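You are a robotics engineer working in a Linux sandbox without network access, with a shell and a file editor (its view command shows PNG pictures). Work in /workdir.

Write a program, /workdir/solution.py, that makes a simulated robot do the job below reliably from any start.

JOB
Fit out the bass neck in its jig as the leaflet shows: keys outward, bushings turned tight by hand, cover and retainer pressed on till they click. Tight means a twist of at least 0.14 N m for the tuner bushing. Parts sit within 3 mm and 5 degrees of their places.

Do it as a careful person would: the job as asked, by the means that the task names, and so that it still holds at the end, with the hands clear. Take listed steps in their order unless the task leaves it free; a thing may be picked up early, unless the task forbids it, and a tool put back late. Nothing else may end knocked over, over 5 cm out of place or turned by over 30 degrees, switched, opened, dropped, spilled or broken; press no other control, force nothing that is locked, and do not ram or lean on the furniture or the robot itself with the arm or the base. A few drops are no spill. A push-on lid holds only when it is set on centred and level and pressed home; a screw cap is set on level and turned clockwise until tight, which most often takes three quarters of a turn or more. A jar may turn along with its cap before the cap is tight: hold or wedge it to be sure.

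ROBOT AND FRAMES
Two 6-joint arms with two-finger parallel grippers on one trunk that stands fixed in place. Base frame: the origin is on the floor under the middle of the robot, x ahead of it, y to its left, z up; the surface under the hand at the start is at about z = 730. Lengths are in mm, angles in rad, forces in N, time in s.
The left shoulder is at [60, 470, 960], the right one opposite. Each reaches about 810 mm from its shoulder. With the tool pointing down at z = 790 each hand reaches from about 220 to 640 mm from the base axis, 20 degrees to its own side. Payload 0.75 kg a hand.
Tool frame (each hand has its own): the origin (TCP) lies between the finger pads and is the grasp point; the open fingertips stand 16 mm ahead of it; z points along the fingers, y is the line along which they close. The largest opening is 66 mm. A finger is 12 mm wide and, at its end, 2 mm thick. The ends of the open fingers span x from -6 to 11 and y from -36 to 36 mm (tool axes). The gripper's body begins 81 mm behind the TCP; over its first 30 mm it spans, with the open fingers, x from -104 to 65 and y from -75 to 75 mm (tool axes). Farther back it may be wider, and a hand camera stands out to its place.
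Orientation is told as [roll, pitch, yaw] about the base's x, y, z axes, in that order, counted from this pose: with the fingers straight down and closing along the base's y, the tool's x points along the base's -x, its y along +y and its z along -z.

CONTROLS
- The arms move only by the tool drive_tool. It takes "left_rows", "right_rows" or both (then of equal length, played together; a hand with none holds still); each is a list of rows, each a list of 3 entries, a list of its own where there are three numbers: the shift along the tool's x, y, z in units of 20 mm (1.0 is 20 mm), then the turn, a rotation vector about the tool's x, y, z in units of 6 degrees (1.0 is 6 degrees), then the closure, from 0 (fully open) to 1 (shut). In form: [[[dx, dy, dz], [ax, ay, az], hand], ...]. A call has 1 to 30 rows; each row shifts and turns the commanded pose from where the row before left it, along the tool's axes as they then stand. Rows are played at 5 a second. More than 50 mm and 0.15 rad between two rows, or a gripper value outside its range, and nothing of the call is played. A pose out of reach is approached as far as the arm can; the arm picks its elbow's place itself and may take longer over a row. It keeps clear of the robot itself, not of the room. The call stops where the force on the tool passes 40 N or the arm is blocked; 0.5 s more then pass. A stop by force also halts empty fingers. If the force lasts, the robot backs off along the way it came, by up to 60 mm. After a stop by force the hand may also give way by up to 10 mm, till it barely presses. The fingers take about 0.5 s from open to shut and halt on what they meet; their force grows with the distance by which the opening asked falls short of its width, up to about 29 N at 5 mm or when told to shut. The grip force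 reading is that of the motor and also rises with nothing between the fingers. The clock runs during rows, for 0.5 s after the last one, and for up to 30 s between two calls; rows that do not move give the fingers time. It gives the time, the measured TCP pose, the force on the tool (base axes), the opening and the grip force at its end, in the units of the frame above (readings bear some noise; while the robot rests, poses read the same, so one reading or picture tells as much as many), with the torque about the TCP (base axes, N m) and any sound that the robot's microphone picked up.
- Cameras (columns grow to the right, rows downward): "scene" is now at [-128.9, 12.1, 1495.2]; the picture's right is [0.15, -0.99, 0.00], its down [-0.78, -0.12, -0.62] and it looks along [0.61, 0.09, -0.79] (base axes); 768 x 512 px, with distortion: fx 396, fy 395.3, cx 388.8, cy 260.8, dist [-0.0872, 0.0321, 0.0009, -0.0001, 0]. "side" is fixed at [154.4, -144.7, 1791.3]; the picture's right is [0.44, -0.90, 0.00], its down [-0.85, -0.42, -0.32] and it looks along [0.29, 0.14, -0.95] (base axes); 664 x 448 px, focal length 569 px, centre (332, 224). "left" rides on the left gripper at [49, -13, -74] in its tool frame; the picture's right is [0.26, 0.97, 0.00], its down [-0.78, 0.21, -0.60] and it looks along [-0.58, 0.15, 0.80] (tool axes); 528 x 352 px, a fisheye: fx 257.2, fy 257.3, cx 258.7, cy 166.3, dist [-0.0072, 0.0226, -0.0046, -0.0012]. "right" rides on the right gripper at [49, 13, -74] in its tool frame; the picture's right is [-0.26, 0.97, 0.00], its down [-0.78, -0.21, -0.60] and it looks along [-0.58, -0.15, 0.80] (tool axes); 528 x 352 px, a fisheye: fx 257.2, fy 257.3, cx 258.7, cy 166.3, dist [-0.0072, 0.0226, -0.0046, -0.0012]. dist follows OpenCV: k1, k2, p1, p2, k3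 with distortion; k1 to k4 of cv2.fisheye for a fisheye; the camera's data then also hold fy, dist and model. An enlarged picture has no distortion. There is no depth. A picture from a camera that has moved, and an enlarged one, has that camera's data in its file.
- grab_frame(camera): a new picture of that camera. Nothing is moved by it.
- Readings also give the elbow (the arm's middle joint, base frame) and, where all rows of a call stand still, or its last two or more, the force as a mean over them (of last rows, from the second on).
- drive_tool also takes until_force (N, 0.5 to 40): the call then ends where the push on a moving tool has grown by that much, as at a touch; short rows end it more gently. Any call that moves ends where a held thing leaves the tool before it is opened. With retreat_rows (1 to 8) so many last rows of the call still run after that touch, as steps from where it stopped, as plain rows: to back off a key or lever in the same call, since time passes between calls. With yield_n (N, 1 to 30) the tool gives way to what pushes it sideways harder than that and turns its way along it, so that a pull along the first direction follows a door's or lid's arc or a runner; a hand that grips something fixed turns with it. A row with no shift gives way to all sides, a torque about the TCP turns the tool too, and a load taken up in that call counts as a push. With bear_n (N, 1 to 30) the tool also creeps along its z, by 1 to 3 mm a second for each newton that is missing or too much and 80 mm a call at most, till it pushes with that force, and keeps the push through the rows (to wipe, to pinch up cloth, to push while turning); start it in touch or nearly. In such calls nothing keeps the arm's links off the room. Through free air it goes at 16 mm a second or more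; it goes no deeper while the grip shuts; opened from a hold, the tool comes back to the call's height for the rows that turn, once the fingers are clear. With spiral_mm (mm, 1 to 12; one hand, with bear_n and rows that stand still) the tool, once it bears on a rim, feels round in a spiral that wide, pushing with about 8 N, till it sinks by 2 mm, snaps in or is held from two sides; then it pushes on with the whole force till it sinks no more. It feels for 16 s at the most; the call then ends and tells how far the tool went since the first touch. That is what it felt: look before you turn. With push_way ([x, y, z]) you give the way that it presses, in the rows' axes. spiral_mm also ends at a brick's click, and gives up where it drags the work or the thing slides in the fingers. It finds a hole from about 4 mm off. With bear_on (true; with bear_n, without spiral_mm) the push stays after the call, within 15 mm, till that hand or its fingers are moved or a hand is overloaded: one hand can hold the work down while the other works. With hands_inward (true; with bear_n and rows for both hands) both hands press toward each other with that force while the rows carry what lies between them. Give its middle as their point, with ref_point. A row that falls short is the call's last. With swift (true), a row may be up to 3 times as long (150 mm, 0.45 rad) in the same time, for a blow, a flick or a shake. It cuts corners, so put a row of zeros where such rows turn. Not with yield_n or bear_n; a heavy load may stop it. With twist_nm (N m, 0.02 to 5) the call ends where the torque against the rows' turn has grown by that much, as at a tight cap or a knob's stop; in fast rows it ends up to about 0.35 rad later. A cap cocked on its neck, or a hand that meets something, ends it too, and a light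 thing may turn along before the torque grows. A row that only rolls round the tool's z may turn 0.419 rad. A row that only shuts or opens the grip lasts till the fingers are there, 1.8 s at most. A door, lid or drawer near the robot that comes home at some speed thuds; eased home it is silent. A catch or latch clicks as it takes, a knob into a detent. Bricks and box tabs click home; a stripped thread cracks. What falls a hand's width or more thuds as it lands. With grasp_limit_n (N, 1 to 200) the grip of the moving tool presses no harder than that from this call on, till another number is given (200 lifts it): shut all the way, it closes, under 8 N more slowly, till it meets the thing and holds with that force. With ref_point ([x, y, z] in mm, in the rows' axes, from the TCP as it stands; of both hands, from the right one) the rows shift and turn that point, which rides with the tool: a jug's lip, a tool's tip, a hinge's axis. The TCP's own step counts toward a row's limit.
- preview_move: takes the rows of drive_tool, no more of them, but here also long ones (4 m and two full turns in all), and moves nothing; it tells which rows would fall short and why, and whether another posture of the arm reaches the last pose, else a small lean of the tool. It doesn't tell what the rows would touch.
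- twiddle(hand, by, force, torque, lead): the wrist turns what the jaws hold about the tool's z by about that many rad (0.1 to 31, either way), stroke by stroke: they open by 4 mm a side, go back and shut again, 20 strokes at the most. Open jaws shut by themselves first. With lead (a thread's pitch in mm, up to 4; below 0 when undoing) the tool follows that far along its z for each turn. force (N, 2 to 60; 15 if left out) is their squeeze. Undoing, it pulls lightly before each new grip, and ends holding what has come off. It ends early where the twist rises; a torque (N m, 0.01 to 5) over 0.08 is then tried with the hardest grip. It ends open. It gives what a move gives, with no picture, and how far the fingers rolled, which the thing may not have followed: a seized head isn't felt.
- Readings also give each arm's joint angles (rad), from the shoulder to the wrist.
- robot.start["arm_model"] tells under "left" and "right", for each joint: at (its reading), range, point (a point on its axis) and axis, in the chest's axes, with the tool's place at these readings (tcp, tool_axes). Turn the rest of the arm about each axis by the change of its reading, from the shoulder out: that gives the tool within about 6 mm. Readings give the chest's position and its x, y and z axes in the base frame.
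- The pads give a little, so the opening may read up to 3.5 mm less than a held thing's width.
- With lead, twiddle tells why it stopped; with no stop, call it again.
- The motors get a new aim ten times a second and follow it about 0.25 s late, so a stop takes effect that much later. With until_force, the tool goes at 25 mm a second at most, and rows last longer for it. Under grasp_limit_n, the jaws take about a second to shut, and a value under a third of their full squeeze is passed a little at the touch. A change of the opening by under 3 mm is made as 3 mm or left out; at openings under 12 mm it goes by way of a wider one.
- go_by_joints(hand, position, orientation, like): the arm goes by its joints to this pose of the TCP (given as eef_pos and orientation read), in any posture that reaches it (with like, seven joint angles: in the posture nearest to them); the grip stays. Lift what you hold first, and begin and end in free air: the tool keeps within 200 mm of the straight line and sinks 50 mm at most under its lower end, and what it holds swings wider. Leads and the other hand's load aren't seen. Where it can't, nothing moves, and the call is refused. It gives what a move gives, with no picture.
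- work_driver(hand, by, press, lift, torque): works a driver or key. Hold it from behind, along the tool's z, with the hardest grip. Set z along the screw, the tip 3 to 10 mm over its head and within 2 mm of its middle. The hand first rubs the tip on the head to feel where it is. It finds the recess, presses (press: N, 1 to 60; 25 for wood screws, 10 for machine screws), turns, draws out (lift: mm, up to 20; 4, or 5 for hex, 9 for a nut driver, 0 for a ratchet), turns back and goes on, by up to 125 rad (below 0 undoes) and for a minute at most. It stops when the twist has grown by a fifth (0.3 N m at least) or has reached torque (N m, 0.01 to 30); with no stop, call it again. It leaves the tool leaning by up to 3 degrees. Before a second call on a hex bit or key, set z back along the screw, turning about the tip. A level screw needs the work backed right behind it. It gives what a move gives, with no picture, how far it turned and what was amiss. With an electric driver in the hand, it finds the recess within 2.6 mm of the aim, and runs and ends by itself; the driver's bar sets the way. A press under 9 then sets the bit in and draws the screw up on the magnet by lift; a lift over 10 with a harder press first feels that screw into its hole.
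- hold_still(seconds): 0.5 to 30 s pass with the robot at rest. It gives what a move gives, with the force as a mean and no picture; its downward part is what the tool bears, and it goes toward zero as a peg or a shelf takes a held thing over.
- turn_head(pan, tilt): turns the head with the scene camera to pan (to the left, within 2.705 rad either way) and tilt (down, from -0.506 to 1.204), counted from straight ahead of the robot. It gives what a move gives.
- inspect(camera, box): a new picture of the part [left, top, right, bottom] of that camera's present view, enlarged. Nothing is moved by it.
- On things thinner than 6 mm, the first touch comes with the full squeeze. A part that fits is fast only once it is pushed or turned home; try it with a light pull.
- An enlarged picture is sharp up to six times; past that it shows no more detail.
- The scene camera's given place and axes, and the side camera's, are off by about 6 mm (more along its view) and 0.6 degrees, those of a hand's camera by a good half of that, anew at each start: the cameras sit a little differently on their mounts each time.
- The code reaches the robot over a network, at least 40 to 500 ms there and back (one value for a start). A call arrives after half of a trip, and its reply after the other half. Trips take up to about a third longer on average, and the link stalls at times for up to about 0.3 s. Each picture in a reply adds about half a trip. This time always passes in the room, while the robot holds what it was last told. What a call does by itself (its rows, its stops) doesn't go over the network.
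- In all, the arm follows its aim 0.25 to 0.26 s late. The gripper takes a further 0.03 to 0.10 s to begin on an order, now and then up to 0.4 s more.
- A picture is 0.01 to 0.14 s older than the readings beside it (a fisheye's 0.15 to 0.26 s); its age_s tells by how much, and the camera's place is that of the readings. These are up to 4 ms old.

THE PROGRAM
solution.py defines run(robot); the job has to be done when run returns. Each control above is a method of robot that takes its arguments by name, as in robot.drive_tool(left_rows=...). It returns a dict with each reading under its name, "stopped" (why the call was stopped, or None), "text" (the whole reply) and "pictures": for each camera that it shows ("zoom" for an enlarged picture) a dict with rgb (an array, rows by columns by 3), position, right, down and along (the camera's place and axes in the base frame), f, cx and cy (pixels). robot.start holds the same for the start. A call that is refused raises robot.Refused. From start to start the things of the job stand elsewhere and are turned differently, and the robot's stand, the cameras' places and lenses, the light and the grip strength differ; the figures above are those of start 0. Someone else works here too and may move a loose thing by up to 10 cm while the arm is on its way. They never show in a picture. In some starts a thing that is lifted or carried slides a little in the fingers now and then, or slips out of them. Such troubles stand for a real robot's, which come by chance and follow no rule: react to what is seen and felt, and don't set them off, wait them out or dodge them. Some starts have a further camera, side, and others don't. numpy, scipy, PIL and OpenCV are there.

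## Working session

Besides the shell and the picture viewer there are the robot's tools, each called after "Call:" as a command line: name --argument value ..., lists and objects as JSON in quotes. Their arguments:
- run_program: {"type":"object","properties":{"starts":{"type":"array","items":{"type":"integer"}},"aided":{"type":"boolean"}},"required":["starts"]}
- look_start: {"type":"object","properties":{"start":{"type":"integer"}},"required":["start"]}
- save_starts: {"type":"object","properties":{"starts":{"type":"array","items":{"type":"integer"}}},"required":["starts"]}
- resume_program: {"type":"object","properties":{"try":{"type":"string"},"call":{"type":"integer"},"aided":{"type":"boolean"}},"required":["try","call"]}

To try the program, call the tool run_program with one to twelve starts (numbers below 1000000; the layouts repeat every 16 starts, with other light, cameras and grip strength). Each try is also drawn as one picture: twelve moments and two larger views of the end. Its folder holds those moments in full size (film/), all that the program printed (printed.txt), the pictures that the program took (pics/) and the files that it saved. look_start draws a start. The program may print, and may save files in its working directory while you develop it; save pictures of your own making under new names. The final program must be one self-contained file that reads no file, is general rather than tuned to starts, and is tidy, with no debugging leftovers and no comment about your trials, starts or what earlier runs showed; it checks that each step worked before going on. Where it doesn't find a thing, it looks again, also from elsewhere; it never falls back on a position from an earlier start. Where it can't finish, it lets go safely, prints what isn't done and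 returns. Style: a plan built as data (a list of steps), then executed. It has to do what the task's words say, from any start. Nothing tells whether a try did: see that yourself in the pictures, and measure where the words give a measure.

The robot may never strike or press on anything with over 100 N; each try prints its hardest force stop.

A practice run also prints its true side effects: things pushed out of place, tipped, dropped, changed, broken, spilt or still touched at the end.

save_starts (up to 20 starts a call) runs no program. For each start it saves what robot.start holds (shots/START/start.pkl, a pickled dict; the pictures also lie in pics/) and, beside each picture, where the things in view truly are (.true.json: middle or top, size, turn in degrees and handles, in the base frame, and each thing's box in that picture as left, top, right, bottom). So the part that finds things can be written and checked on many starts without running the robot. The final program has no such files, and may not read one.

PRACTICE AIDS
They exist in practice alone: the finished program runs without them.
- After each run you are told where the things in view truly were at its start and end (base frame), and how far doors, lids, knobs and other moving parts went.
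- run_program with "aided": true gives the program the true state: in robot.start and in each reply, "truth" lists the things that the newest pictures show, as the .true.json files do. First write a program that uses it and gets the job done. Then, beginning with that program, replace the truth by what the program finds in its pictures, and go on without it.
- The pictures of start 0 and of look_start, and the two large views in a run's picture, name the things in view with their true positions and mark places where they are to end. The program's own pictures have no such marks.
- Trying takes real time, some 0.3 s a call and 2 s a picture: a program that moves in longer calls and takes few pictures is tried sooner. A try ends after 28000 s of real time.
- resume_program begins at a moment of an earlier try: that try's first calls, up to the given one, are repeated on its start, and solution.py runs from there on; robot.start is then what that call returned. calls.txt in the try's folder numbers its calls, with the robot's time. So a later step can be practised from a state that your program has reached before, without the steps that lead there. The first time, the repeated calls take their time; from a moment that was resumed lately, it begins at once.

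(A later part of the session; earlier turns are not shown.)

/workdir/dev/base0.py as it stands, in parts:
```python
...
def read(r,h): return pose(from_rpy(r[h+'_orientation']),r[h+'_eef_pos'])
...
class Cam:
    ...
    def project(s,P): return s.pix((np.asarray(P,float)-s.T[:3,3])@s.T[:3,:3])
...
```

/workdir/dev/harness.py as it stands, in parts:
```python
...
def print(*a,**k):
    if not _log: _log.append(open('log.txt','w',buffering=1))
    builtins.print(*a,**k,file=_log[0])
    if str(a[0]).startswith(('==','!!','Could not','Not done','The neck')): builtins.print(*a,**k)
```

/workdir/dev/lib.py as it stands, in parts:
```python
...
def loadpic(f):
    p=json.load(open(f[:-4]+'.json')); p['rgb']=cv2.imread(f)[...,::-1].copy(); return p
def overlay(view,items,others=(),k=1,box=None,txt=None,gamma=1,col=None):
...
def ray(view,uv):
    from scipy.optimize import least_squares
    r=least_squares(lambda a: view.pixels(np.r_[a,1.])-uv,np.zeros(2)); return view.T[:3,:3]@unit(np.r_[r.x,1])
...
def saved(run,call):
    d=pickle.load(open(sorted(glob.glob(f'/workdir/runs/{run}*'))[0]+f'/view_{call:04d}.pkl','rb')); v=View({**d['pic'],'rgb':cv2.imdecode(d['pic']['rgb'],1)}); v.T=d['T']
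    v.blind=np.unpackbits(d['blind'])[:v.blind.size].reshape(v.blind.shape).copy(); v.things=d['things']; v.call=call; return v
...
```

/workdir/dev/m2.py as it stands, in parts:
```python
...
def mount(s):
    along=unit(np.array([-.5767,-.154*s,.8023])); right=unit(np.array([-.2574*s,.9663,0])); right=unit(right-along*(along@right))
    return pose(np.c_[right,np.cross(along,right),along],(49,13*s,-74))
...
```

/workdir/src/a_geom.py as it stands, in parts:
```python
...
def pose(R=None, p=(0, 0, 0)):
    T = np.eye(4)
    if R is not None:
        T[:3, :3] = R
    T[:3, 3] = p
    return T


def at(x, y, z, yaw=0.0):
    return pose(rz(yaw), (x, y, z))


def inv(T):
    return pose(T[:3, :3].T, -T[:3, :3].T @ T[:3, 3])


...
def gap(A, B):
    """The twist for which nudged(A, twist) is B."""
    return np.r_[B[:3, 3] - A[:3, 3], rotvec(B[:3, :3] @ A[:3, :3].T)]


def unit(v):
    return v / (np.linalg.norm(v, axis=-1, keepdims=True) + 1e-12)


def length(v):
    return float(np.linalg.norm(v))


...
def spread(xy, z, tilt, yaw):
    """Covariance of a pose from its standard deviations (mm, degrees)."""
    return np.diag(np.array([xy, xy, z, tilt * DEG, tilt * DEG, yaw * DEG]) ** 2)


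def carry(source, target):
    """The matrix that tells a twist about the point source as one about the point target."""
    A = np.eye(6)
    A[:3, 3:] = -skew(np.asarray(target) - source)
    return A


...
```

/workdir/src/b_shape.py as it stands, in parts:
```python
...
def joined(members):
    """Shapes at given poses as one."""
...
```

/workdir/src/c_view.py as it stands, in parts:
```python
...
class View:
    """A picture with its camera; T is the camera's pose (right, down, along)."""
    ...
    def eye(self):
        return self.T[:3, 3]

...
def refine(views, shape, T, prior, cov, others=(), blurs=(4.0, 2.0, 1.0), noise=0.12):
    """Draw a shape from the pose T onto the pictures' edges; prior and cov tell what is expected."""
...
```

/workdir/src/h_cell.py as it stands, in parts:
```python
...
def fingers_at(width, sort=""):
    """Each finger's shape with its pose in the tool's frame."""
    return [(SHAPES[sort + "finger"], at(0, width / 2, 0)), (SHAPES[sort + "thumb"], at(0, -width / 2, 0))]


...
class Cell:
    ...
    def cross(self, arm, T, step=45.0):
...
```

```bash
cd /workdir; cat src/c_view.py; cat src/f_belief.py; cat dev/off.py dev/lib.py dev/pv
```

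```text
# ------------------------------------------------------------------ pictures


class View:
    """A picture with its camera; T is the camera's pose (right, down, along)."""

    def __init__(self, picture):
        u, _, v = np.linalg.svd(np.array([picture["right"], picture["down"], picture["along"]]).T)
        self.T = pose(u @ v, picture["position"])
        self.f = np.array([picture["f"], picture.get("fy", picture["f"])])
        self.c = np.array([picture["cx"], picture["cy"]]) - 0.5
        self.model = picture.get("model")
        self.k = picture.get("dist")
        self.rgb = np.asarray(picture["rgb"])
        self.size = np.array(self.rgb.shape[1::-1])
        self.image = cv2.GaussianBlur(self.rgb.astype(np.float32), (0, 0), 0.7)
        self.blind = np.zeros(self.rgb.shape[:2], np.uint8)
        self.gate = np.ones(self.rgb.shape[:2], np.float32)

    @property
    def eye(self):
        return self.T[:3, 3]

    def pixels(self, local):
        k = self.k
        if self.model == "fisheye":
            r = np.hypot(local[..., 0], local[..., 1]) + 1e-9
            t = np.minimum(np.arctan2(r, local[..., 2]), 1.5)
            s = t * t
            scale = t * (1 + s * (k[0] + s * (k[1] + s * (k[2] + s * k[3])))) / r
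            return local[..., :2] * scale[..., None] * self.f + self.c
        u = local[..., :2] / np.maximum(local[..., 2:], 1e-3)
        if self.model == "radial":
            x, y = u[..., 0], u[..., 1]
            s = x * x + y * y
            scale = 1 + s * (k[0] + s * (k[1] + s * k[4]))
            u = np.stack([x * scale + 2 * k[2] * x * y + k[3] * (s + 2 * x * x),
                          y * scale + k[2] * (s + 2 * y * y) + 2 * k[3] * x * y], -1)
        return u * self.f + self.c

    def project(self, points):
        return self.pixels((np.asarray(points, float) - self.eye) @ self.T[:3, :3])

    def within(self, uv, border=3):
        """Which pixels lie in the picture and outside its blind parts."""
        ok = ((uv > border) & (uv < self.size - 1 - border)).all(-1)
        whole = np.where(ok[..., None], uv + 0.5, 0).astype(int)
        return ok & (self.blind[whole[..., 1], whole[..., 0]] == 0)

    def sample(self, uv, image=None):
        uv = np.asarray(uv, np.float32)
        flat = uv.reshape(-1, uv.shape[-2] if uv.ndim > 2 else 1, 2)
        image = self.image if image is None else image
        parts = [cv2.remap(image, flat[k:k + 30000], None, cv2.INTER_LINEAR, borderMode=cv2.BORDER_REPLICATE)
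                 for k in range(0, len(flat), 30000)]
        return np.concatenate(parts).reshape(uv.shape[:-1] + image.shape[2:])

    def blank(self, corners):
        """Make the picture blind where it shows the convex body with these corners."""
        local = apply(inv(self.T), corners)
        local[:, 2] = np.maximum(local[:, 2], 5)
        outline = cv2.convexHull(np.clip(self.pixels(local), -3000, 3000).astype(np.int32))
        cv2.fillConvexPoly(self.blind, outline, 1)
        cv2.polylines(self.blind, [outline], True, 1, 6)

    def edges(self, uv, normals, bright, reach, keep=4):
        """Offsets and strengths (0 to 1) of the best edges that cross each search line."""
        steps = np.arange(-reach - 2, reach + 3.0)
        line = uv[:, None] + steps[:, None] * normals[:, None]
        aside = 1.2 * normals[:, None, ::-1] * (1, -1)
        one, two = self.sample(line + aside), self.sample(line - aside)
        colour = (one + two + self.sample(line)) / 3
        across = np.linalg.norm(colour[:, 2:] - colour[:, :-2], axis=2) / 2
        along = np.linalg.norm(one - two, axis=2)[:, 1:-1] / 2.4
        a, b, c = across[:, :-2], across[:, 1:-1], across[:, 2:]
        contrast = b / (2.0 + 0.04 * colour[:, 2:-2].mean(2))
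        strength = contrast ** 2 / (1 + contrast ** 2) / (1 + (along[:, 1:-1] / (0.4 * b + 0.3)) ** 4)
        strength *= ((b >= a) & (b > c) & self.within(line[:, 2:-2], 1)) * self.sample(line[:, 2:-2], self.gate)
        strength *= (colour[:, 3:-1] - colour[:, 1:-3]).sum(2) * bright[:, None] >= 0
        offsets = steps[2:-2] + 0.5 * (a - c) / np.minimum(a - 2 * b + c, -1e-6)
        best = np.argsort(-strength, 1)[:, :keep]
        strength = np.take_along_axis(strength, best, 1)
        return np.where(strength > 0, np.take_along_axis(offsets, best, 1), 0), strength


class Trace:
    """The edge points of a shape at a pose that one view shows."""

    def __init__(self, view, shape, T, others=(), most=500):
        rows = shape.showing(apply(inv(T), view.eye))
        rows = rows[view.within(view.project(apply(T, rows[:, :3])))]
        for other, place in others:
            back = inv(place)
            rows = rows[~other.hides(apply(back @ T, rows[:, :3]), apply(back, view.eye))]
        stride = len(rows) // most + 1
        rows = rows[::stride]
        self.view, self.points, self.bright = view, rows[:, :3], rows[:, 14]
        world = apply(T, self.points)
        self.uv = view.project(world)
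        tangents = view.project(world + rows[:, 3:6] @ T[:3, :3].T * 0.1) - self.uv
        self.normals = unit(tangents)[:, ::-1] * (1, -1)
        self.span = np.linalg.norm(tangents, axis=1) * 10 * rows[:, 13] * stride
        slopes = np.stack([((view.project(world + 0.1 * e) - self.uv) * self.normals).sum(1) * 10
                           for e in np.eye(3)], 1)
        self.scale = np.linalg.norm(slopes, axis=1)
        self.jacobian = np.c_[slopes, np.cross(world - T[:3, 3], slopes)]
        self.offsets = self.strength = np.zeros((0, 1))

    def search(self, reach):
        if len(self.uv):
            self.offsets, self.strength = self.view.edges(self.uv, self.normals, self.bright, int(reach))
        return self

    def moved(self, T):
        return ((self.view.project(apply(T, self.points)) - self.uv) * self.normals).sum(1)

    def pull(self, moved, blur):
        """For each point: how far its edge lies, and how sure that match is."""
        misses = self.offsets - moved[:, None]
        weights = self.strength * np.exp(-0.5 * (misses / blur[:, None]) ** 2)
        total = weights.sum(1)
        return (weights * misses).sum(1) / (total + 1e-9), total / (total + 0.15)

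    def support(self):
        """Per point, how well an edge of the picture backs it up (0 to 1)."""
        self.search(3)
        slack = np.hypot(0.9, 0.25 * self.scale)
        return (self.strength * np.exp(-0.5 * (self.offsets / slack[:, None]) ** 2)).max(1)


class Fit:
    """A pose, what the edges alone tell about it, the share of them found and their length."""

    def __init__(self, T, information, score, span):
        self.T, self.information, self.score, self.span = T, information, score, span


def rate(traces):
    """The share of the traced edges that the pictures back up, and their length."""
    span = sum(trace.span.sum() for trace in traces)
    return (sum(trace.support() @ trace.span for trace in traces) / span if span else 0.0), span


def refine(views, shape, T, prior, cov, others=(), blurs=(4.0, 2.0, 1.0), noise=0.12):
    """Draw a shape from the pose T onto the pictures' edges; prior and cov tell what is expected."""
    def traces():
        return [trace for trace in (Trace(view, shape, T, others) for view in views) if len(trace.uv)]

    firmness = np.linalg.inv(cov)
    for blur in blurs:
        searched = [trace.search(2.5 * blur + 2) for trace in traces()]
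        for _ in range(4):
            information, drive = np.zeros((6, 6)), firmness @ gap(T, prior)
            for trace in searched:
                miss, sure = trace.pull(trace.moved(T), np.hypot(blur, 0.2 * trace.scale))
                weight = sure * trace.span / 12 / (0.15 * blur ** 2 + (noise * trace.scale) ** 2)
                information += trace.jacobian.T @ (trace.jacobian * weight[:, None])
                drive += trace.jacobian.T @ (weight * miss)
            T = nudged(T, 1.3 * np.linalg.solve(firmness + information, drive))
    return Fit(T, information, *rate(traces()))


def match(view, shape, prior, cov, others=(), tries=24):
    """The best fit near the expected pose, from as many first guesses as its doubt calls for."""
    trace = Trace(view, shape, prior, others)
    if trace.span.sum() < 30:
        return Fit(prior, np.zeros((6, 6)), 0.0, 0.0)
    doubt = np.sqrt(np.average(((trace.jacobian @ cov) * trace.jacobian).sum(1), weights=trace.span))
    blurs = [b for b in (12.0, 8.0, 5.0, 3.0) if b < 1.5 * doubt][-4:] + [2.0, 1.0]
    guesses = np.random.default_rng(0).multivariate_normal(np.zeros(6), cov, int(np.clip(doubt - 2, 0, tries)))
    fits = [refine([view], shape, nudged(prior, guess), prior, 3 * cov, others, blurs)
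            for guess in [np.zeros(6), *guesses]]
    firmness = np.linalg.inv(cov)
    return max(fits, key=lambda fit: fit.score * min(1.0, 1.3 * fit.span / trace.span.sum())
               - 0.002 * gap(prior, fit.T) @ firmness @ gap(prior, fit.T))
# -------------------------------------------------------------------- belief


class Belief:
    """Poses and errors, six numbers each, that are estimated together by a Kalman filter."""

    def __init__(self):
        self.values, self.slots, self.cov = {}, {}, np.zeros((0, 0))

    def __getitem__(self, key):
        return self.values[key]

    def set(self, key, value, cov):
        if key not in self.slots:
            self.slots[key] = slice(len(self.cov), len(self.cov) + 6)
            self.cov = np.pad(self.cov, (0, 6))
        self.values[key] = np.array(value, float)
        self.fade(key, 0.0, cov)

    def forget(self, key):
        gone = np.r_[self.slots.pop(key)]
        del self.values[key]
        self.cov = np.delete(np.delete(self.cov, gone, 0), gone, 1)
        self.slots = {key: slice(6 * k, 6 * k + 6) for k, key in enumerate(self.slots)}

    def fade(self, key, kept, cov):
        """Keep only a share of what is known about an entry, and add new doubt."""
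        slot = self.slots[key]
        self.cov[slot] *= kept
        self.cov[:, slot] *= kept
        self.cov[slot, slot] += cov

    def matrix(self, slopes):
        H = np.zeros((6, len(self.cov)))
        for key, slope in slopes.items():
            H[:, self.slots[key]] = slope
        return H

    def doubt(self, slopes):
        """The covariance of a twist that depends on the entries by these slopes."""
        H = self.matrix(slopes)
        return H @ self.cov @ H.T

    def learn(self, slopes, information, drive):
        H = self.matrix(slopes)
        gain = self.cov @ H.T @ np.linalg.inv(np.eye(6) + information @ H @ self.cov @ H.T)
        change = gain @ drive
        self.cov = self.cov - gain @ information @ H @ self.cov
        self.cov = (self.cov + self.cov.T) / 2
        for key, slot in self.slots.items():
            value = self.values[key]
            self.values[key] = nudged(value, change[slot]) if value.ndim == 2 else value + change[slot]
exec(open('/workdir/dev/lib.py').read()); exec(open('/workdir/dev/harness.py').read())
print=builtins.print
class R: start=dict(t=0); Refused=None
def state(p): return restore(Proxy(R()),glob.glob('/workdir/runs/'+p)[0])
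import glob, pickle, json, time, os, sys
for _f in sorted(glob.glob('/workdir/src/[a-z]_*.py')): exec(compile(open(_f).read(),_f,'exec'))
exec(open('/workdir/dev/plot.py').read())
np.set_printoptions(precision=2,suppress=True,linewidth=200)
def loadpic(f):
    p=json.load(open(f[:-4]+'.json')); p['rgb']=cv2.imread(f)[...,::-1].copy(); return p
def overlay(view,items,others=(),k=1,box=None,txt=None,gamma=1,col=None):
    im=view.rgb[...,::-1].copy()
    if gamma!=1: im=(255*(im/255)**gamma).astype(np.uint8)
    x0=y0=0
    if box is not None:
        x0,y0,x1,y1=[int(b) for b in box]; x0=max(x0,0);y0=max(y0,0); im=im[y0:y1,x0:x1]
    if k!=1: im=cv2.resize(im,None,fx=k,fy=k,interpolation=cv2.INTER_CUBIC)
    for shape,T in items:
        t=Trace(view,shape,T,others,most=3000)
        if not len(t.uv): continue
        s=t.support()
        for u,q in zip(t.uv,s):
            p=((u-(x0,y0)+.5)*k-.5)*16
            cv2.circle(im,(int(p[0]),int(p[1])),10,col or ((255,255,0) if q>.4 else (0,0,255)),-1,cv2.LINE_AA,4)
    if txt: cv2.putText(im,txt,(5,15),0,.5,(0,255,255))
    return im
def bundle(build,par,free,shots,blurs=(4,3,2,1.5,1,1),sig=3.0,verbose=True,shared=None):
    """build(par)->Shape with a fixed row topology (use RAW rows). shots: list of dict(view,T,cov,others)."""
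    par=dict(par); par0=dict(par)
    for s in shots: s.setdefault('prior',s['T'].copy())
    class Fixed:
        counts=None
    orig=Shape.line
    def make(p,record):
        if record: Fixed.counts=[]
        it=iter(Fixed.counts)
        def line(self,a,b,face,other,smooth=False,weight=1.0,bright=0):
            a,b=np.asarray(a,float),np.asarray(b,float); size=length(b-a)
            if record: n=max(1,int(round(size/self.step))); Fixed.counts.append(n)
            else: n=next(it)
            for k in range(n): self.rows.append(np.r_[a+(b-a)*(k+.5)/n,(b-a)/size,face,other,smooth,weight*size/n,bright])
            return self
        Shape.line=line; done=Shape.done
        raw=[]
        def d(self): raw.append(np.array(self.rows)[:,:3]); return done(self) if record else self
        Shape.done=d
        try: S=build(p)
        finally: Shape.line=orig; Shape.done=done
        return S,raw[-1]
    from scipy.spatial import cKDTree
    n=len(free)
    for blur in blurs:
        S,raw=make(par,True); tree=cKDTree(raw)
        dP=np.stack([(make({**par,k:par[k]+.01},False)[1]-raw)/.01 for k in free],-1) if n else np.zeros(raw.shape+(0,))
        trs=[]
        for s in shots:
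            for v in s.get('views',[s.get('view')]):
                t=Trace(v,S,s['T'],s.get('others',()),most=1500).search(2.5*blur+2)
                if not len(t.uv): continue
                idx=tree.query(t.points)[1]
                Jp=np.einsum('ni,nik->nk',t.jacobian[:,:3]@s['T'][:3,:3],dP[idx]); trs.append(([id(x) for x in shots].index(id(s)),t,Jp))
        m=0 if shared is None else len(shared); N=n+6*len(shots)+m; x=np.zeros(N)
        for _ in range(6):
            H=np.zeros((N,N)); b=np.zeros(N)
            H[:n,:n]+=np.eye(n)/sig**2; b[:n]+=(np.array([par0[k]-par[k] for k in free])-x[:n])/sig**2
            for j,s in enumerate(shots):
                sl=slice(n+6*j,n+6*j+6); F=np.linalg.inv(s['cov']); ix=np.r_[n+6*j+np.arange(6),N-m+np.arange(m)]; A=np.c_[np.eye(6),-s['G']] if m else np.eye(6)
                H[np.ix_(ix,ix)]+=A.T@F@A; b[ix]+=A.T@F@(gap(s['T'],s['prior'])-A@x[ix])
            if m: H[N-m:,N-m:]+=np.diag(1/shared**2); b[N-m:]-=x[N-m:]/shared**2
            for j,t,Jp in trs:
                ix=np.r_[np.arange(n),n+6*j+np.arange(6)]; J=np.c_[Jp,t.jacobian]
                miss,sure=t.pull(J@x[ix],np.hypot(blur,.15*t.scale)); w=sure*t.span/12/(.15*blur**2+(.1*t.scale)**2)
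                H[np.ix_(ix,ix)]+=J.T@(J*w[:,None]); b[ix]+=J.T@(w*miss)
            x+=np.linalg.solve(H,b)
        for i,k in enumerate(free): par[k]+=x[i]
        for j,s in enumerate(shots): s['T']=nudged(s['T'],x[n+6*j:n+6*j+6])
    sd=np.sqrt(np.diag(np.linalg.inv(H)))
    if verbose: print(' '.join(f'{k}={par[k]:.2f}±{sd[i]:.2f}' for i,k in enumerate(free)))
    return par,build(par)
def ortho(view,T,x0,x1,y0,y1,z,k,step=10,gamma=1):
    Xs,Ys=np.meshgrid(x1-(np.arange((x1-x0)*k)+.5)/k,y1-(np.arange((y1-y0)*k)+.5)/k,indexing='ij')
    uv=view.project(apply(T,np.stack([Xs,Ys,Xs*0+z],-1))).astype(np.float32)
    a=cv2.remap(view.rgb,uv[...,0],uv[...,1],cv2.INTER_CUBIC)[...,::-1].copy()
    if gamma!=1: a=(255*(a/255)**gamma).astype(np.uint8)
    for x in range(x0,x1+1,step): cv2.putText(a,str(x),(2,int((x1-x)*k)+4),0,.35,(0,255,255))
    for y in range(y0,y1+1,step): cv2.putText(a,str(y),(int((y1-y)*k)-14,12),0,.3,(0,255,255))
    for x in range(x0,x1+1,step):
        for y in range(y0,y1+1,step): cv2.circle(a,(int((y1-y)*k),int((x1-x)*k)),1,(0,0,255),-1)
    return a
def ray(view,uv):
    from scipy.optimize import least_squares
    r=least_squares(lambda a: view.pixels(np.r_[a,1.])-uv,np.zeros(2)); return view.T[:3,:3]@unit(np.r_[r.x,1])
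def crop(view,box,k,gamma=1,step=20):
    x0,y0,x1,y1=box; im=view.rgb[y0:y1,x0:x1,::-1]; im=(255*(im/255)**gamma).astype(np.uint8)
    im=cv2.resize(im,None,fx=k,fy=k,interpolation=cv2.INTER_CUBIC)
    xs=range(-(-x0//step)*step,x1,step); ys=range(-(-y0//step)*step,y1,step)
    for x in xs: cv2.putText(im,str(x),(int((x-x0+.5)*k)-10,12),0,.35,(0,255,255))
    for y in ys: cv2.putText(im,str(y),(2,int((y-y0+.5)*k)+4),0,.35,(0,255,255))
    for x in xs:
        for y in ys: cv2.circle(im,(int((x-x0+.5)*k),int((y-y0+.5)*k)),1,(0,0,255),-1)
    return im
def triangulate(obs):
    A=np.zeros((3,3)); b=np.zeros(3); R=[]
    for v,uv in obs:
        d=ray(v,np.array(uv,float)); M=np.eye(3)-np.outer(d,d); A+=M; b+=M@v.eye; R.append((M,v.eye))
    p=np.linalg.solve(A,b); return p,[round(length(M@(p-e)),2) for M,e in R]
def saved(run,call):
    d=pickle.load(open(sorted(glob.glob(f'/workdir/runs/{run}*'))[0]+f'/view_{call:04d}.pkl','rb')); v=View({**d['pic'],'rgb':cv2.imdecode(d['pic']['rgb'],1)}); v.T=d['T']
    v.blind=np.unpackbits(d['blind'])[:v.blind.size].reshape(v.blind.shape).copy(); v.things=d['things']; v.call=call; return v
def saved_all(run,a=0,b=9999): return [saved(run,c) for c in sorted(int(f[-8:-4]) for f in glob.glob(sorted(glob.glob(f'/workdir/runs/{run}*'))[0]+'/view_*.pkl')) if a<=c<=b]
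#!/usr/bin/env python
# pv RUN a b [cols size] | pv RUN n1,n2 : raw pictures of a tidy run by call number -> /tmp/a.png ; pv RUN list a b
import sys,glob,cv2,re,json,numpy as np
exec(open('/workdir/dev/plot.py').read())
d=sorted(glob.glob("/workdir/runs/"+sys.argv[1]+"*"))[0]; a=sys.argv[2:]
calls=[l.split() for l in open(d+'/calls.txt')]; pc=[(int(c[0]),float(c[1])) for c in calls if c[3] in('inspect','grab_frame')]
fs=sorted([f for f in glob.glob(d+'/pics/*.png') if '/000_' not in f],key=lambda f:int(re.findall(r'pics/(\d+)',f)[0])); assert len(fs)==len(pc),(len(fs),len(pc))
P={n:(t,f) for (n,t),f in zip(pc,fs)}
if a[0]=='list':
    for n,(t,f) in P.items():
        if int(a[1])<=n<=int(a[2]): j=json.load(open(f[:-3]+'json')); print(n,t,f.split('/')[-1],j['position'])
    sys.exit()
if ',' in a[0]: ns=[int(x) for x in a[0].split(',') if x]; a=[0,0]+a[1:]
else: ns=[n for n in P if int(a[0])<=n<=int(a[1])]
cols=int(a[2]) if len(a)>2 else 6; size=int(a[3]) if len(a)>3 else 260; ims=[]
for n in ns[:48]:
    im=cv2.imread(P[n][1]); im=cv2.resize(im,(size,size*im.shape[0]//im.shape[1]),interpolation=cv2.INTER_AREA); cv2.putText(im,f'{n} {P[n][0]:.0f}s',(3,14),0,.5,(0,255,255)); ims.append(im)
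grid(ims,min(cols,len(ims)),'/tmp/a.png'); print(ns)
```

```bash
cd /workdir; ls runs | tail -30; dev/pv 068 list 20 64; cat src/g_arm.py | sed -n 1,140p; grep -n "orient" src/*.py
```

```text
063_start456
063_start471
063_start472
063_start488
063_start504
064_start513
064_start514
064_start515
064_start516
064_start517
064_start519
064_start520
064_start522
064_start523
064_start524
064_start526
064_start528
065_start436
065_start444
065_start516
065_start524
066_start513
066_start519
066_start522
066_start526
067_start548
067_start551
067_start556
067_start558
068_start548
20 24.0 023_zoom.png [-130.8, 0.1, 1491.7]
21 24.9 025_zoom.png [-130.8, 0.1, 1491.7]
22 25.8 026_zoom.png [-130.8, 0.1, 1491.7]
23 26.7 027_zoom.png [-130.8, 0.1, 1491.7]
24 27.5 028_zoom.png [-130.8, 0.1, 1491.7]
25 28.3 029_zoom.png [-130.8, 0.1, 1491.7]
26 29.1 030_zoom.png [-130.8, 0.1, 1491.7]
27 29.9 032_zoom.png [-130.8, 0.1, 1491.7]
28 30.7 033_zoom.png [-130.8, 0.1, 1491.7]
30 53.2 036_zoom.png [257.7, 572.8, 1023.9]
32 57.6 038_left.png [408.1, 377.4, 966.5]
34 65.3 041_left.png [403.0, 305.1, 911.6]
36 70.7 044_zoom.png [482.2, 450.6, 911.5]
38 74.9 046_zoom.png [409.3, 514.6, 836.3]
40 81.7 049_zoom.png [443.2, 246.4, 862.9]
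42 85.8 051_zoom.png [525.5, 288.1, 914.6]
44 93.8 054_zoom.png [543.7, 509.0, 872.2]
46 96.6 056_zoom.png [257.5, -613.4, 1025.0]
50 108.4 062_right.png [463.3, -232.4, 949.1]
52 115.9 065_right.png [501.7, -287.6, 884.0]
54 120.9 067_zoom.png [474.2, -116.5, 878.9]
56 124.7 070_zoom.png [436.5, -152.8, 820.1]
58 130.5 072_zoom.png [538.2, -309.0, 835.2]
60 134.1 075_zoom.png [547.1, -265.6, 882.6]
62 140.2 077_zoom.png [459.0, -72.4, 841.4]
# ---------------------------------------------------------------------- arms

STIFFNESS = np.array([205.0, 205.0, 205.0, 150.0, 150.0, 150.0]) * 1000
OPENING, REACH = 66.0, 597.0
LOCAL_DOUBT = spread(0.25, 0.25, 0.08, 0.08)


class Trouble(Exception):
    """A step did not go as planned; lost is a part that is not where it was thought to be."""

    def __init__(self, message, lost=None):
        super().__init__(message)
        self.lost = lost


def droop(hand, q):
    """How far the aim has to lead each joint to hold it, and how much more to move it."""
    T, axes, origins = chain(hand, q)
    weight = np.zeros(6)
    for mass, centre, n in ((0.8, origins[1:3].mean(0), 2), (0.9, origins[2:4].mean(0), 3),
                            (0.9, apply(T, (-8, 0, -115)), 6)):
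        weight[:n] += (np.cross(centre - origins[:n], (0, 0, -9.81e-3 * mass)) * axes[:n]).sum(1)
    sag = np.array([0, -3, 0, 0, 0, 0]) - np.array([0, 2.65, 1.5, 6, 6, 0]) * weight
    friction = np.array([2.2, 10 + 1.2 * abs(weight[1]), 4.5, 2.5, 2.5, 2.5])
    return sag / 1000, friction / 1000


class Arm:
    """One arm. Poses are true ones in the kit's frame; aim is the robot's commanded pose.
    Balks are the joint angles at which the robot would not go on."""

    def __init__(self, robot, hand, belief):
        self.robot, self.hand, self.belief = robot, hand, belief
        self.aim = tool_reading(robot.start, hand)
        self.q = joints_for(hand, self.aim)[0]
        self.trim = np.zeros(6)
        self.load = np.zeros(6)
        self.closure = self.phase = 0.0
        self.held, self.clicks, self.balks = None, 0, []
        self.parked = self.synced = False
        self.start_over(np.eye(4))
        self.read(robot.start)

    def read(self, reply):
        before, self.reply = self.q, reply
        self.q = joints_for(self.hand, tool_reading(reply, self.hand))[0]
        self.width = reply[self.hand + "_gripper_width"]
        self.force = np.array(reply.get(self.hand + "_mean force", reply[self.hand + "_ft_force"]))
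        self.moment = np.array(reply[self.hand + "_moment"])
        for sound in re.findall(r"snap|click|pop", "".join(re.findall("heard.*", reply.get("text", "")))):
            self.clicks += -1 if sound == "pop" else 1
        kept = np.exp(-length(self.q - before) / 0.8)
        self.trim *= kept
        self.belief.values[self.hand, "local"] *= kept
        self.belief.fade((self.hand, "local"), kept, (1 - kept ** 2) * LOCAL_DOUBT)

    def start_over(self, base):
        """Take a rough pose of the robot's base; it and the arm's errors are yet to be learnt."""
        hand, A = self.hand, carry(apply(base, shoulder(self.hand)), base[:3, 3])
        self.belief.set((hand, "base"), base, A @ spread(9, 8, 0.15, 0.7) @ A.T)
        self.belief.set((hand, "joints"), np.zeros(6), np.diag([0.018, 0.008, 0.008, 0.055, 0.05, 0.05]) ** 2)
        self.belief.set((hand, "mount"), mount(hand), spread(3.5, 3.5, 0.45, 0.45))
        self.belief.set((hand, "local"), np.zeros(6), LOCAL_DOUBT)
        self.oriented = False

    @property
    def base(self):
        return self.belief[self.hand, "base"]

    def heading(self, point):
        out = point - apply(self.base, shoulder(self.hand))
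        return np.arctan2(out[1], out[0])

    def place_of(self, q):
        T = self.base @ chain(self.hand, q + self.belief[self.hand, "joints"])[0]
        return nudged(T, self.belief[self.hand, "local"])

    @property
    def tool(self):
        return self.place_of(self.q)

    def joints(self, T):
        """The joint readings at which the tool is truly at T."""
        q, stretch = joints_for(self.hand, inv(self.base) @ nudged(T, -self.belief[self.hand, "local"]))
        if stretch > REACH + 8:
            raise Trouble("a place is out of reach")
        return q - self.belief[self.hand, "joints"]

    def strain(self, T):
        """How awkward these tool poses are for the arm: 0 for easy, inf for out of reach."""
        q, stretch = joints_for(self.hand, inv(self.base) @ T)
        q = q - self.belief[self.hand, "joints"]
        slack, room = np.minimum(q - JOINT_LOW, JOINT_HIGH - q).min(-1), elbow_room(self.hand, q)
        cost = (np.maximum(0, 0.25 / (1 - (stretch / 606) ** 2) - 0.55) + (np.maximum(0, 0.35 - slack) / 0.35) ** 2
                + (np.maximum(0, 35 - room) / 17) ** 2 + 0.03 * q[..., 5] ** 2
                + (0.05 + (np.maximum(0, 0.6 - q[..., 4]) / 0.2) ** 2) * q[..., 3] ** 2
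                + sum(3 * np.exp(-((q - balk) ** 2).sum(-1) / 0.3 ** 2) for balk in self.balks))
        return np.where((stretch < REACH - 2) & (slack > 0) & (room > 8), cost, np.inf)

    def slopes(self, point):
        """How the tool's twist about a point depends on the entries of the belief."""
        base, hand = self.base, self.hand
        by_joints = jacobian(hand, self.q + self.belief[hand, "joints"], apply(inv(base), point))
        return {(hand, "base"): carry(base[:3, 3], point), (hand, "joints"): both(base[:3, :3]) @ by_joints,
                (hand, "local"): carry(self.tool[:3, 3], point)}

    def lead(self, q, way, wrench=0.0):
        """The aim that takes the joints to q from the given sides, exerting a wrench at the tool."""
        sag, friction = droop(self.hand, q)
        J = both(self.base[:3, :3]) @ jacobian(self.hand, q, chain(self.hand, q)[0][:3, 3])
        return chain(self.hand, q + sag + way * friction + self.trim + J.T @ (self.load + wrench) / STIFFNESS)[0]

    def rows_to(self, aims):
        rows = []
        for aim in aims:
            step = inv(self.aim) @ aim
            shift, turn = step[:3, 3], rotvec(step[:3, :3])
            n = int(max(length(shift) / 49, length(turn) / 0.148)) + 1
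            rows += [[(rot(-turn * k / n) @ shift / n / 20).tolist(), (turn / n / (6 * DEG)).tolist(), self.closure]
                     for k in range(n)]
            self.aim = aim
        return rows

    def play(self, aims, **options):
        """Play the rows through these aims; True if a stop that was asked for ended them."""
        rows = self.rows_to(aims)
        for k in range(0, len(rows), 30):
            self.read(self.robot.drive_tool(**{self.hand + "_rows": rows[k:k + 30]}, **options))
            why = self.reply["stopped"] or next((key for key in self.reply if "out of reach" in key), None)
            if why:
                self.aim, self.synced = tool_reading(self.reply, self.hand), False
                if "out of reach" in why:
                    self.balks.append(self.q)
                if "asked" not in why:
                    raise Trouble(why)
                self.aim = shifted(chain(self.hand, self.q + droop(self.hand, self.q)[0])[0], -3 * Z)
                return True
        return False

    def follow(self, path, wrench=0.0, width=None, **options):
src/d_kin.py:72:    roll, pitch, yaw = reply[hand + "_orientation"]
src/g_arm.py:64:        self.oriented = False
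src/g_arm.py:215:        self.read(self.robot.go_by_joints(hand=self.hand, position=aim[:3, 3].tolist(), orientation=angles.tolist()))
src/h_cell.py:280:    def orient(self, arm):
src/h_cell.py:293:        arm.oriented = True
src/j_survey.py:359:            if not arm.oriented:
src/j_survey.py:360:                self.orient(arm)
```

```bash
cd /workdir; cat dev/plot.py; d=$(ls -d runs/068*|head -1); ls $d | head -50; sed -n 25,70p $d/calls.txt | cut -c1-200; cat $d/log.txt | tail -60 | cut -c1-220
```

```text
import numpy as np, cv2
COL=[(0,0,255),(0,160,0),(255,0,0),(0,160,220),(200,0,200),(160,160,0),(0,0,0)]
def panel(series,title='',w=420,h=280,pts=True,lines=True):
    im=np.full((h,w,3),255,np.uint8)
    X=np.concatenate([np.asarray(s[0],float) for s in series]);Y=np.concatenate([np.asarray(s[1],float) for s in series])
    x0,x1,y0,y1=np.nanmin(X),np.nanmax(X),np.nanmin(Y),np.nanmax(Y)
    if x1==x0:x1+=1
    if y1==y0:y1+=1
    f=lambda x,y:(int(45+(x-x0)/(x1-x0)*(w-55)),int(h-20-(y-y0)/(y1-y0)*(h-40)))
    def ticks(a,b):
        s=10**np.floor(np.log10((b-a)/4)); s*=[k for k in(1,2,5,10) if (b-a)/(s*k)<9][0]
        return np.arange(np.ceil(a/s)*s,b+1e-9,s)
    for t in ticks(x0,x1): cv2.line(im,f(t,y0),f(t,y1),(225,)*3); cv2.putText(im,f'{t:.4g}',(f(t,y0)[0]-10,h-5),0,.35,(0,0,0))
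    for t in ticks(y0,y1): cv2.line(im,f(x0,t),f(x1,t),(225,)*3); cv2.putText(im,f'{round(t,6):.4g}',(2,f(x0,t)[1]+3),0,.35,(0,0,0))
    for k,s in enumerate(series):
        P=np.array([f(x,y) for x,y in zip(s[0],s[1]) if np.isfinite(x+y)])
        if lines: cv2.polylines(im,[P],False,COL[k%7],1,cv2.LINE_AA)
        if pts:
            for p in P: cv2.circle(im,tuple(map(int,p)),2,COL[k%7],-1)
    cv2.putText(im,title,(50,13),0,.45,(0,0,0))
    return im
def grid(ims,n,path=None):
    h=max(i.shape[0] for i in ims);w=max(i.shape[1] for i in ims)
    W=np.full((h*((len(ims)+n-1)//n),w*n,3),255,np.uint8)
    for k,i in enumerate(ims): W[k//n*h:k//n*h+i.shape[0],k%n*w:k%n*w+i.shape[1]]=i
    if path: cv2.imwrite(path,W)
    return W
calls.txt
film
film.png
joints.pkl
log.txt
ov_0032.jpg
ov_0034.jpg
ov_0036.jpg
ov_0038.jpg
ov_0040.jpg
ov_0042.jpg
ov_0044.jpg
ov_0050.jpg
ov_0052.jpg
ov_0054.jpg
ov_0056.jpg
ov_0058.jpg
ov_0060.jpg
ov_0062.jpg
pics
printed.txt
solution.py
state_0.pkl
view_0032.pkl
view_0034.pkl
view_0036.pkl
view_0038.pkl
view_0040.pkl
view_0042.pkl
view_0044.pkl
view_0050.pkl
view_0052.pkl
view_0054.pkl
view_0056.pkl
view_0058.pkl
view_0060.pkl
view_0062.pkl
25 28.3 s inspect
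26 29.1 s inspect
27 29.9 s inspect
28 30.7 s inspect
29 52.7 s drive_tool
30 53.2 s inspect
31 57.1 s drive_tool
32 57.6 s grab_frame
33 64.8 s drive_tool
34 65.3 s grab_frame
35 70.1 s drive_tool
36 70.7 s inspect
37 74.4 s drive_tool
38 74.9 s inspect
39 81.1 s drive_tool
40 81.7 s inspect
41 85.2 s drive_tool
42 85.8 s inspect
43 93.2 s drive_tool
44 93.8 s inspect
45 96.1 s drive_tool
46 96.6 s inspect
47 102.3 s drive_tool
48 103.5 s go_by_joints
49 107.9 s drive_tool
50 108.4 s grab_frame
51 115.3 s drive_tool
52 115.9 s grab_frame
53 120.3 s drive_tool
54 120.9 s inspect
55 124.2 s drive_tool
56 124.7 s inspect
57 130.0 s drive_tool
58 130.5 s inspect
59 133.5 s drive_tool
60 134.1 s inspect
61 139.6 s drive_tool
62 140.2 s inspect
  [29] grip 66 -> 66.0 0.0
  [32] look l kit:0.68/983
  [34] look l kit:0.76/1390
  [36] look l kit:0.79/2170
  [38] look l kit:0.77/1397
  [40] look l kit:0.81/1922
  [42] look l kit:0.82/1631
  [44] look l kit:0.65/2215
  [45] grip 66 -> 66.0 0.1
  [50] look r kit:0.86/1417
  [52] look r kit:0.88/1681
  [54] look r kit:0.84/1708
  [56] look r kit:0.32/1681!
  [58] look r kit:0.75/1701
  [60] look r kit:0.85/1899
  [62] look r kit:0.64/1748
[62] t=139.6 survey cpu 37 neck [0.09 -0.01 0.00 | 0.0 0.0 -0.0]
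     tuner 201*@(263,46,0) 192*@(330,218,-0) 184*@(245,233,0) 179*@(245,171,0) 137*@(245,295,0)
     washer 120*@(72,6,8) 109*@(72,118,8) 99*@(72,62,8) 95*@(72,174,8) 95*@(72,230,8)
     bushing 162*@(130,-455,-0) 162*@(194,-408,-0) 162*@(107,-357,-0) 130*@(152,-392,-0) 48*@(240,-392,-0)
     nut 133*@(-32,-480,-0)
     cover 78*@(-1,-430,-0)
     retainer 44*@(81,-493,0)
-- checkpoint 0 call 62 t 139.6
left base [8.33 -6.50 4.80 | -0.3 0.0 0.4] joints [-0.5   0.18 -0.28  2.19  2.27 -5.22] mount [-0.08 -3.19 -1.57 | 0.3 -0.2 0.3]
right base [14.24 -27.40 15.39 | -1.0 0.8 -3.1] joints [ 3.81  0.81 -1.56  0.31  1.56 -2.74] mount [-4.35 1.00 15.74 | 0.2 -0.3 1.8]
== done 62
```

```bash
cd /workdir; cat > dev/fg.py <<'E'
exec(open('/workdir/dev/lib.py').read())
import re
def fingerviews(d):
    out=[]
    for hand in ('left','right'):
        whole=View(loadpic(d+f'/pics/000_{hand}.png'))
        for f in sorted(glob.glob(d+'/pics/*_zoom.png'),key=lambda f:int(re.findall(r'pics/(\d+)',f)[0]))[:80]:
            j=json.load(open(f[:-3]+'json')); p=np.array(j['position'])
            if abs(p[0]-257)<25 and abs(p[2]-1024)<25 and (abs(p[1]-573)<25 if hand=='left' else abs(p[1]+613)<25):
                v=View(loadpic(f)); whole.T=mount(hand); size=264
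                middle=np.clip(whole.project((2,0,0)),size/2,whole.size-size/2); box=np.r_[middle-size/2,middle+size/2].round()
                c=(box[:2]+box[2:])/2-0.5; whole.T=np.eye(4); a=ray(whole,c)
                r=unit(np.cross((0,1,0),a)); v.turn=pose(np.array([r,np.cross(a,r),a]).T)
                out.append((hand,v)); break
    return out
def fits(hand,v):
    shape=joined(fingers_at(66.0)); v.T=mount(hand)@v.turn
    H=-carry(v.eye,np.zeros(3)); P=spread(3.5,3.5,0.45,0.45); cov=H@P@H.T
    F=[refine([v],shape,at(*s),np.eye(4),cov,blurs=(8.,4.,2.,1.)) for s in itertools.product((-3.5,0,3.5),repeat=3)]
    for f in F:
        g=gap(np.eye(4),f.T); f.m=g@np.linalg.inv(cov)@g; f.mount=np.linalg.solve(H,g)
    return shape,sorted(F,key=lambda f:-f.score)
if __name__=='__main__':
    ims=[]
    for d in sys.argv[1:]:
        for hand,v in fingerviews(d):
            shape,F=fits(hand,v); seen=[]
            for f in F:
                if all(length((f.mount-s.mount)[:3])>1.5 for s in seen): seen.append(f)
            print(d[-8:],hand[0],' || '.join(f'{f.score:.2f}/{f.span:.0f} m{f.m:.0f} {np.round(f.mount[:3],1)}' for f in seen[:3]),flush=True)
            im=overlay(v,[(shape,F[0].T)],gamma=.5,txt=d[-3:]+hand[0]+f' {F[0].score:.2f}'); cv2.imwrite(f'/tmp/fg_{d[-3:]}{hand[0]}.png',im)
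E
time python dev/fg.py runs/068_start548; python - <<'E'
import cv2,numpy as np
a=[cv2.imread(f'/tmp/fg_548{h}.png') for h in 'lr']; cv2.imwrite('/tmp/a.png',np.hstack(a)); print(a[0].shape)
E
(python dev/fg.py runs/064_start51* > /tmp/fg1.txt &  python dev/fg.py runs/064_start52* runs/067_start55* > /tmp/fg2.txt &) ; sleep 1
```

```text
start548 l 0.86/1193 m50 [-0.8 -3.2 -2.1] || 0.70/1126 m68 [-2.   1.7  4.6] || 0.69/1187 m49 [-0.6 -1.  -2.4]
start548 r 0.70/963 m74 [-5.4  2.  15.6] || 0.70/1085 m50 [-0.2 -3.6  3.1] || 0.52/843 m69 [ 3.3 -4.6 24.3]
(528, 528, 3)
real	0m2.137s
user	0m2.247s
sys	0m0.170s
```

View /tmp/a.png

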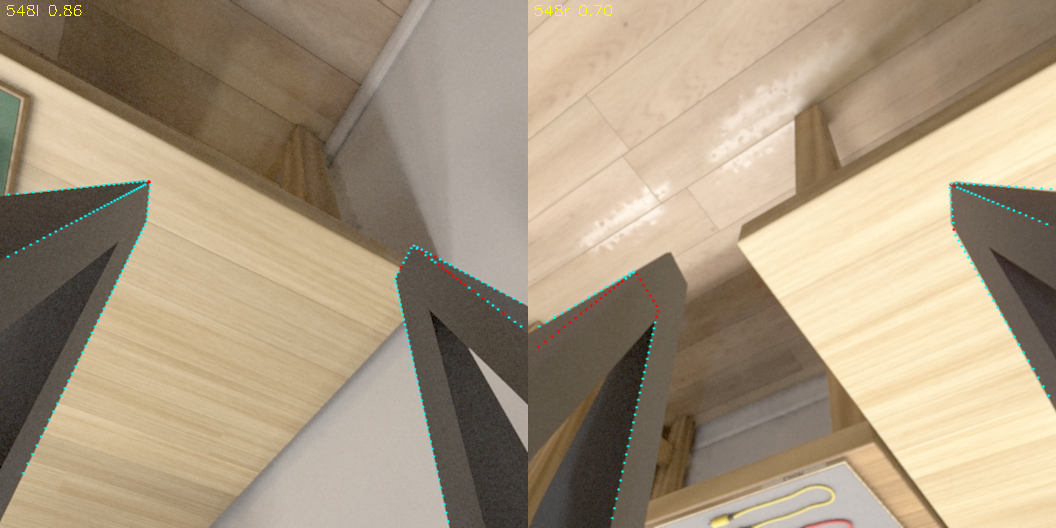

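```bash
cd /workdir; sleep 12; cat /tmp/fg1.txt /tmp/fg2.txt; grep -n "def finger" -A28 src/e_parts.py | head -60; python - <<'E'
exec(open('/workdir/dev/lib.py').read())
v=saved('068',54); print(v.T); 
import pickle
d=pickle.load(open('/workdir/runs/068_start548/view_0054.pkl','rb')); print(d.keys())
E
```

```text
start513 l 0.84/1074 m39 [-2.7  0.5  6.8] || 0.58/821 m72 [ 0.2  0.4 27.6] || 0.56/1112 m31 [-1.9  1.7  1.9]
start513 r 0.80/1122 m38 [-2.9 -0.9 -0.3] || 0.62/1123 m63 [-1.9 -4.4  0.6] || 0.58/907 m56 [ 0.9 -0.8 21.6]
start514 l 0.80/1177 m46 [ 1.1  2.1 -4.5] || 0.65/1164 m65 [ 2.   5.7 -3.5] || 0.64/973 m53 [ 5.2  2.8 17.4]
start514 r 0.80/1144 m39 [-1.2  0.8  2. ] || 0.71/1034 m61 [-2.8 -4.5  8.9] || 0.58/921 m64 [ 2.1  1.6 23.5]
start515 l 0.84/1070 m46 [-5.2  2.8  4.2] || 0.57/830 m67 [-1.7  3.2 25.3] || 0.51/1098 m73 [-3.   4.9  3.4]
start515 r 0.85/1044 m51 [-4.  -4.8  4.6] || 0.43/1184 m35 [-2.5  0.1 -6.5] || 0.42/976 m42 [-3.1 -4.3 11.8]
start516 l 0.85/1150 m45 [ 0.1  3.9 -4.3] || 0.73/1057 m56 [-4.8 -1.3  8.3] || 0.64/950 m51 [ 3.9  4.2 17.7]
start516 r 0.85/1174 m47 [-2.6 -0.1 -2.9] || 0.57/955 m56 [ 1.6 -0.6 18.9] || 0.46/1172 m65 [-1.2 -2.9 -3.3]
start517 l 0.83/1120 m36 [-3.3 -0.7  3. ] || 0.64/877 m64 [ 0.5 -0.1 24.5] || 0.50/1200 m33 [-2.3 -3.7 -2.9]
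start517 r 0.82/1107 m36 [-4.1 -1.6  0.4] || 0.67/1106 m46 [-3.3 -5.   1.1] || 0.59/885 m56 [-0.5 -1.8 22. ]
start519 l 0.81/1162 m37 [-0.9  0.1 -1. ] || 0.70/1054 m53 [-2.6  5.2  6.5] || 0.67/1063 m62 [-6.  -4.9 12.6]
start519 r 0.75/1204 m44 [ 1.3 -0.1 -3.8] || 0.68/1084 m61 [-4.   5.2 10. ] || 0.67/1082 m56 [-0.5 -5.1  3.5]
start520 l 0.83/1161 m44 [ 0.8  1.1 -1.2] || 0.56/947 m57 [ 4.3  0.9 20.6] || 0.43/1084 m40 [2.4 0.8 8.4]
start520 r 0.85/1156 m36 [-3.  -0.2 -1.8] || 0.58/933 m51 [ 0.9 -0.3 20.3] || 0.49/1168 m22 [6.1 6.8 5.9]
start522 l 0.89/1148 m38 [-4.5 -1.2  0.4] || 0.63/917 m60 [-0.4 -1.  22. ] || 0.56/1014 m65 [-6.7 -1.3 11.5]
start522 r 0.82/1103 m46 [-0.1 -2.5  2.8] || 0.66/1008 m51 [-4.8  0.5 13.6] || 0.56/875 m69 [ 3.6 -3.8 24.2]
start523 l 0.84/1146 m34 [-1.2  0.1  0.4] || 0.65/1040 m64 [-6.6 -5.1 13.7] || 0.63/913 m57 [ 2.7  0.9 22.2]
start523 r 0.85/1153 m38 [-1.6  2.6  3.8] || 0.60/1187 m26 [-0.8  1.7 -2. ] || 0.60/910 m71 [ 1.8  3.1 25.4]
start524 l 0.84/1212 m47 [ 1.1 -2.5 -5.5] || 0.71/1145 m65 [-4.6 -7.5  8.4] || 0.70/1134 m51 [-0.3  2.1  1.6]
start524 r 0.80/1163 m41 [-0.2 -0.6 -1.3] || 0.71/1057 m54 [-5.7  4.6 12. ] || 0.69/1056 m60 [-2.  -5.9  6. ]
start526 l 0.77/1165 m32 [ 0.7  1.1 -2.5] || 0.65/1171 m42 [ 1.2  3.  -3.3] || 0.63/1080 m35 [-3.9 -2.   9.1]
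start526 r 0.80/1170 m55 [ 2.  -0.9 -2.2] || 0.69/1085 m56 [-2.6  2.4  9.4] || 0.65/1074 m55 [-3.4  3.8 10. ]
start528 l 0.80/1183 m46 [-2.5 -1.9 -0.5] || 0.62/972 m61 [ 1.2 -1.9 21.2] || 0.62/968 m75 [ 0.7 -3.7 21.1]
start528 r 0.82/1127 m50 [-3.3 -3.  -1.9] || 0.55/909 m57 [ 0.5 -3.2 20. ] || 0.40/1066 m38 [-2.2 -3.2  5.1]
start551 l 0.80/1169 m37 [-0.3  0.7 -2.9] || 0.68/1077 m54 [-5.5 -4.3 10.3] || 0.63/963 m51 [ 3.5  0.9 19.1]
start551 r 0.75/1185 m46 [ 2.6 -0.6 -2.7] || 0.68/1097 m48 [-1.9  1.7  8.6] || 0.63/1073 m63 [ 0.8 -5.9  4.6]
start556 l 0.87/1194 m53 [-2.1 -1.1 -3.4] || 0.68/1173 m65 [-1.1  2.3 -2.7] || 0.65/980 m60 [ 2.  -0.9 18.6]
start556 r 0.81/1150 m45 [0.  2.6 4.7] || 0.64/1031 m66 [-1.4 -2.7 10.9] || 0.58/923 m81 [ 3.   3.7 25.9]
start558 l 0.83/1201 m41 [-1.2 -1.3 -3.8] || 0.71/1093 m44 [-2.7  3.5  3.4] || 0.67/1194 m42 [-0.5  1.8 -3.4]
start558 r 0.83/1187 m39 [ 1.2  4.9 -7.3] || 0.73/1186 m41 [-0.1  0.5 -1. ] || 0.60/1186 m26 [ 0.4  2.1 -7.9]
133:def finger_shape(side, padded=False):
134-    """One finger in the tool's frame, with the hand shut: as it looks, or padded as far as it touches things."""
135-    def section(x0, x1, y0, y1, z):
136-        return ring(rectangle(x0, x1, *sorted((side * y0, side * y1))), z)
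137-
138-    root, tip = section(-21.7, 19.3, 5.5, 27, -40), section(-1.5, 8.9, 0, 0.7, 16)
139-    sections = [root, section(-3.5, 10.5, 0.15, 2.4, 14.3), tip] if padded else [root, tip]
140-    shape = Shape(1.5)
141-    for lower, upper in zip(sections, sections[1:]):
142-        shape.loft(lower, upper, (0, 1, 1))
143-    return shape.loft(section(-29, 27, 7, 30, -81), section(-29, 27, 5.5, 27, -40), UNSEEN).done()
144-
145-
146-def palm_shape():
147-    """The gripper's body and its camera in the tool's frame, with some room round them."""
148-    shape = Shape(12).prism(rectangle(-108, 69, -79, 79), -200, -77)
149-    return shape.prism(rectangle(30, 72, -36, 36), -77, -63).done()
150-
151-
152-SHAPES = {"kit": kit_shape(), "neck": neck_shape(), "tuner": tuner_shape(), "washer": washer_shape(),
153-          "bushing": bushing_shape(), "nut": nut_shape(), "cover": cover_shape(), "retainer": retainer_shape(),
154-          "finger": finger_shape(1), "thumb": finger_shape(-1), "palm": palm_shape(),
155-          "padded finger": finger_shape(1, True), "padded thumb": finger_shape(-1, True)}
[[   0.53    0.57    0.63   32.01]
 [   0.85   -0.39   -0.36 -221.06]
 [   0.04    0.73   -0.69  134.1 ]
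 [   0.      0.      0.      1.  ]]
dict_keys(['T', 'blind', 'pic', 'things'])
```

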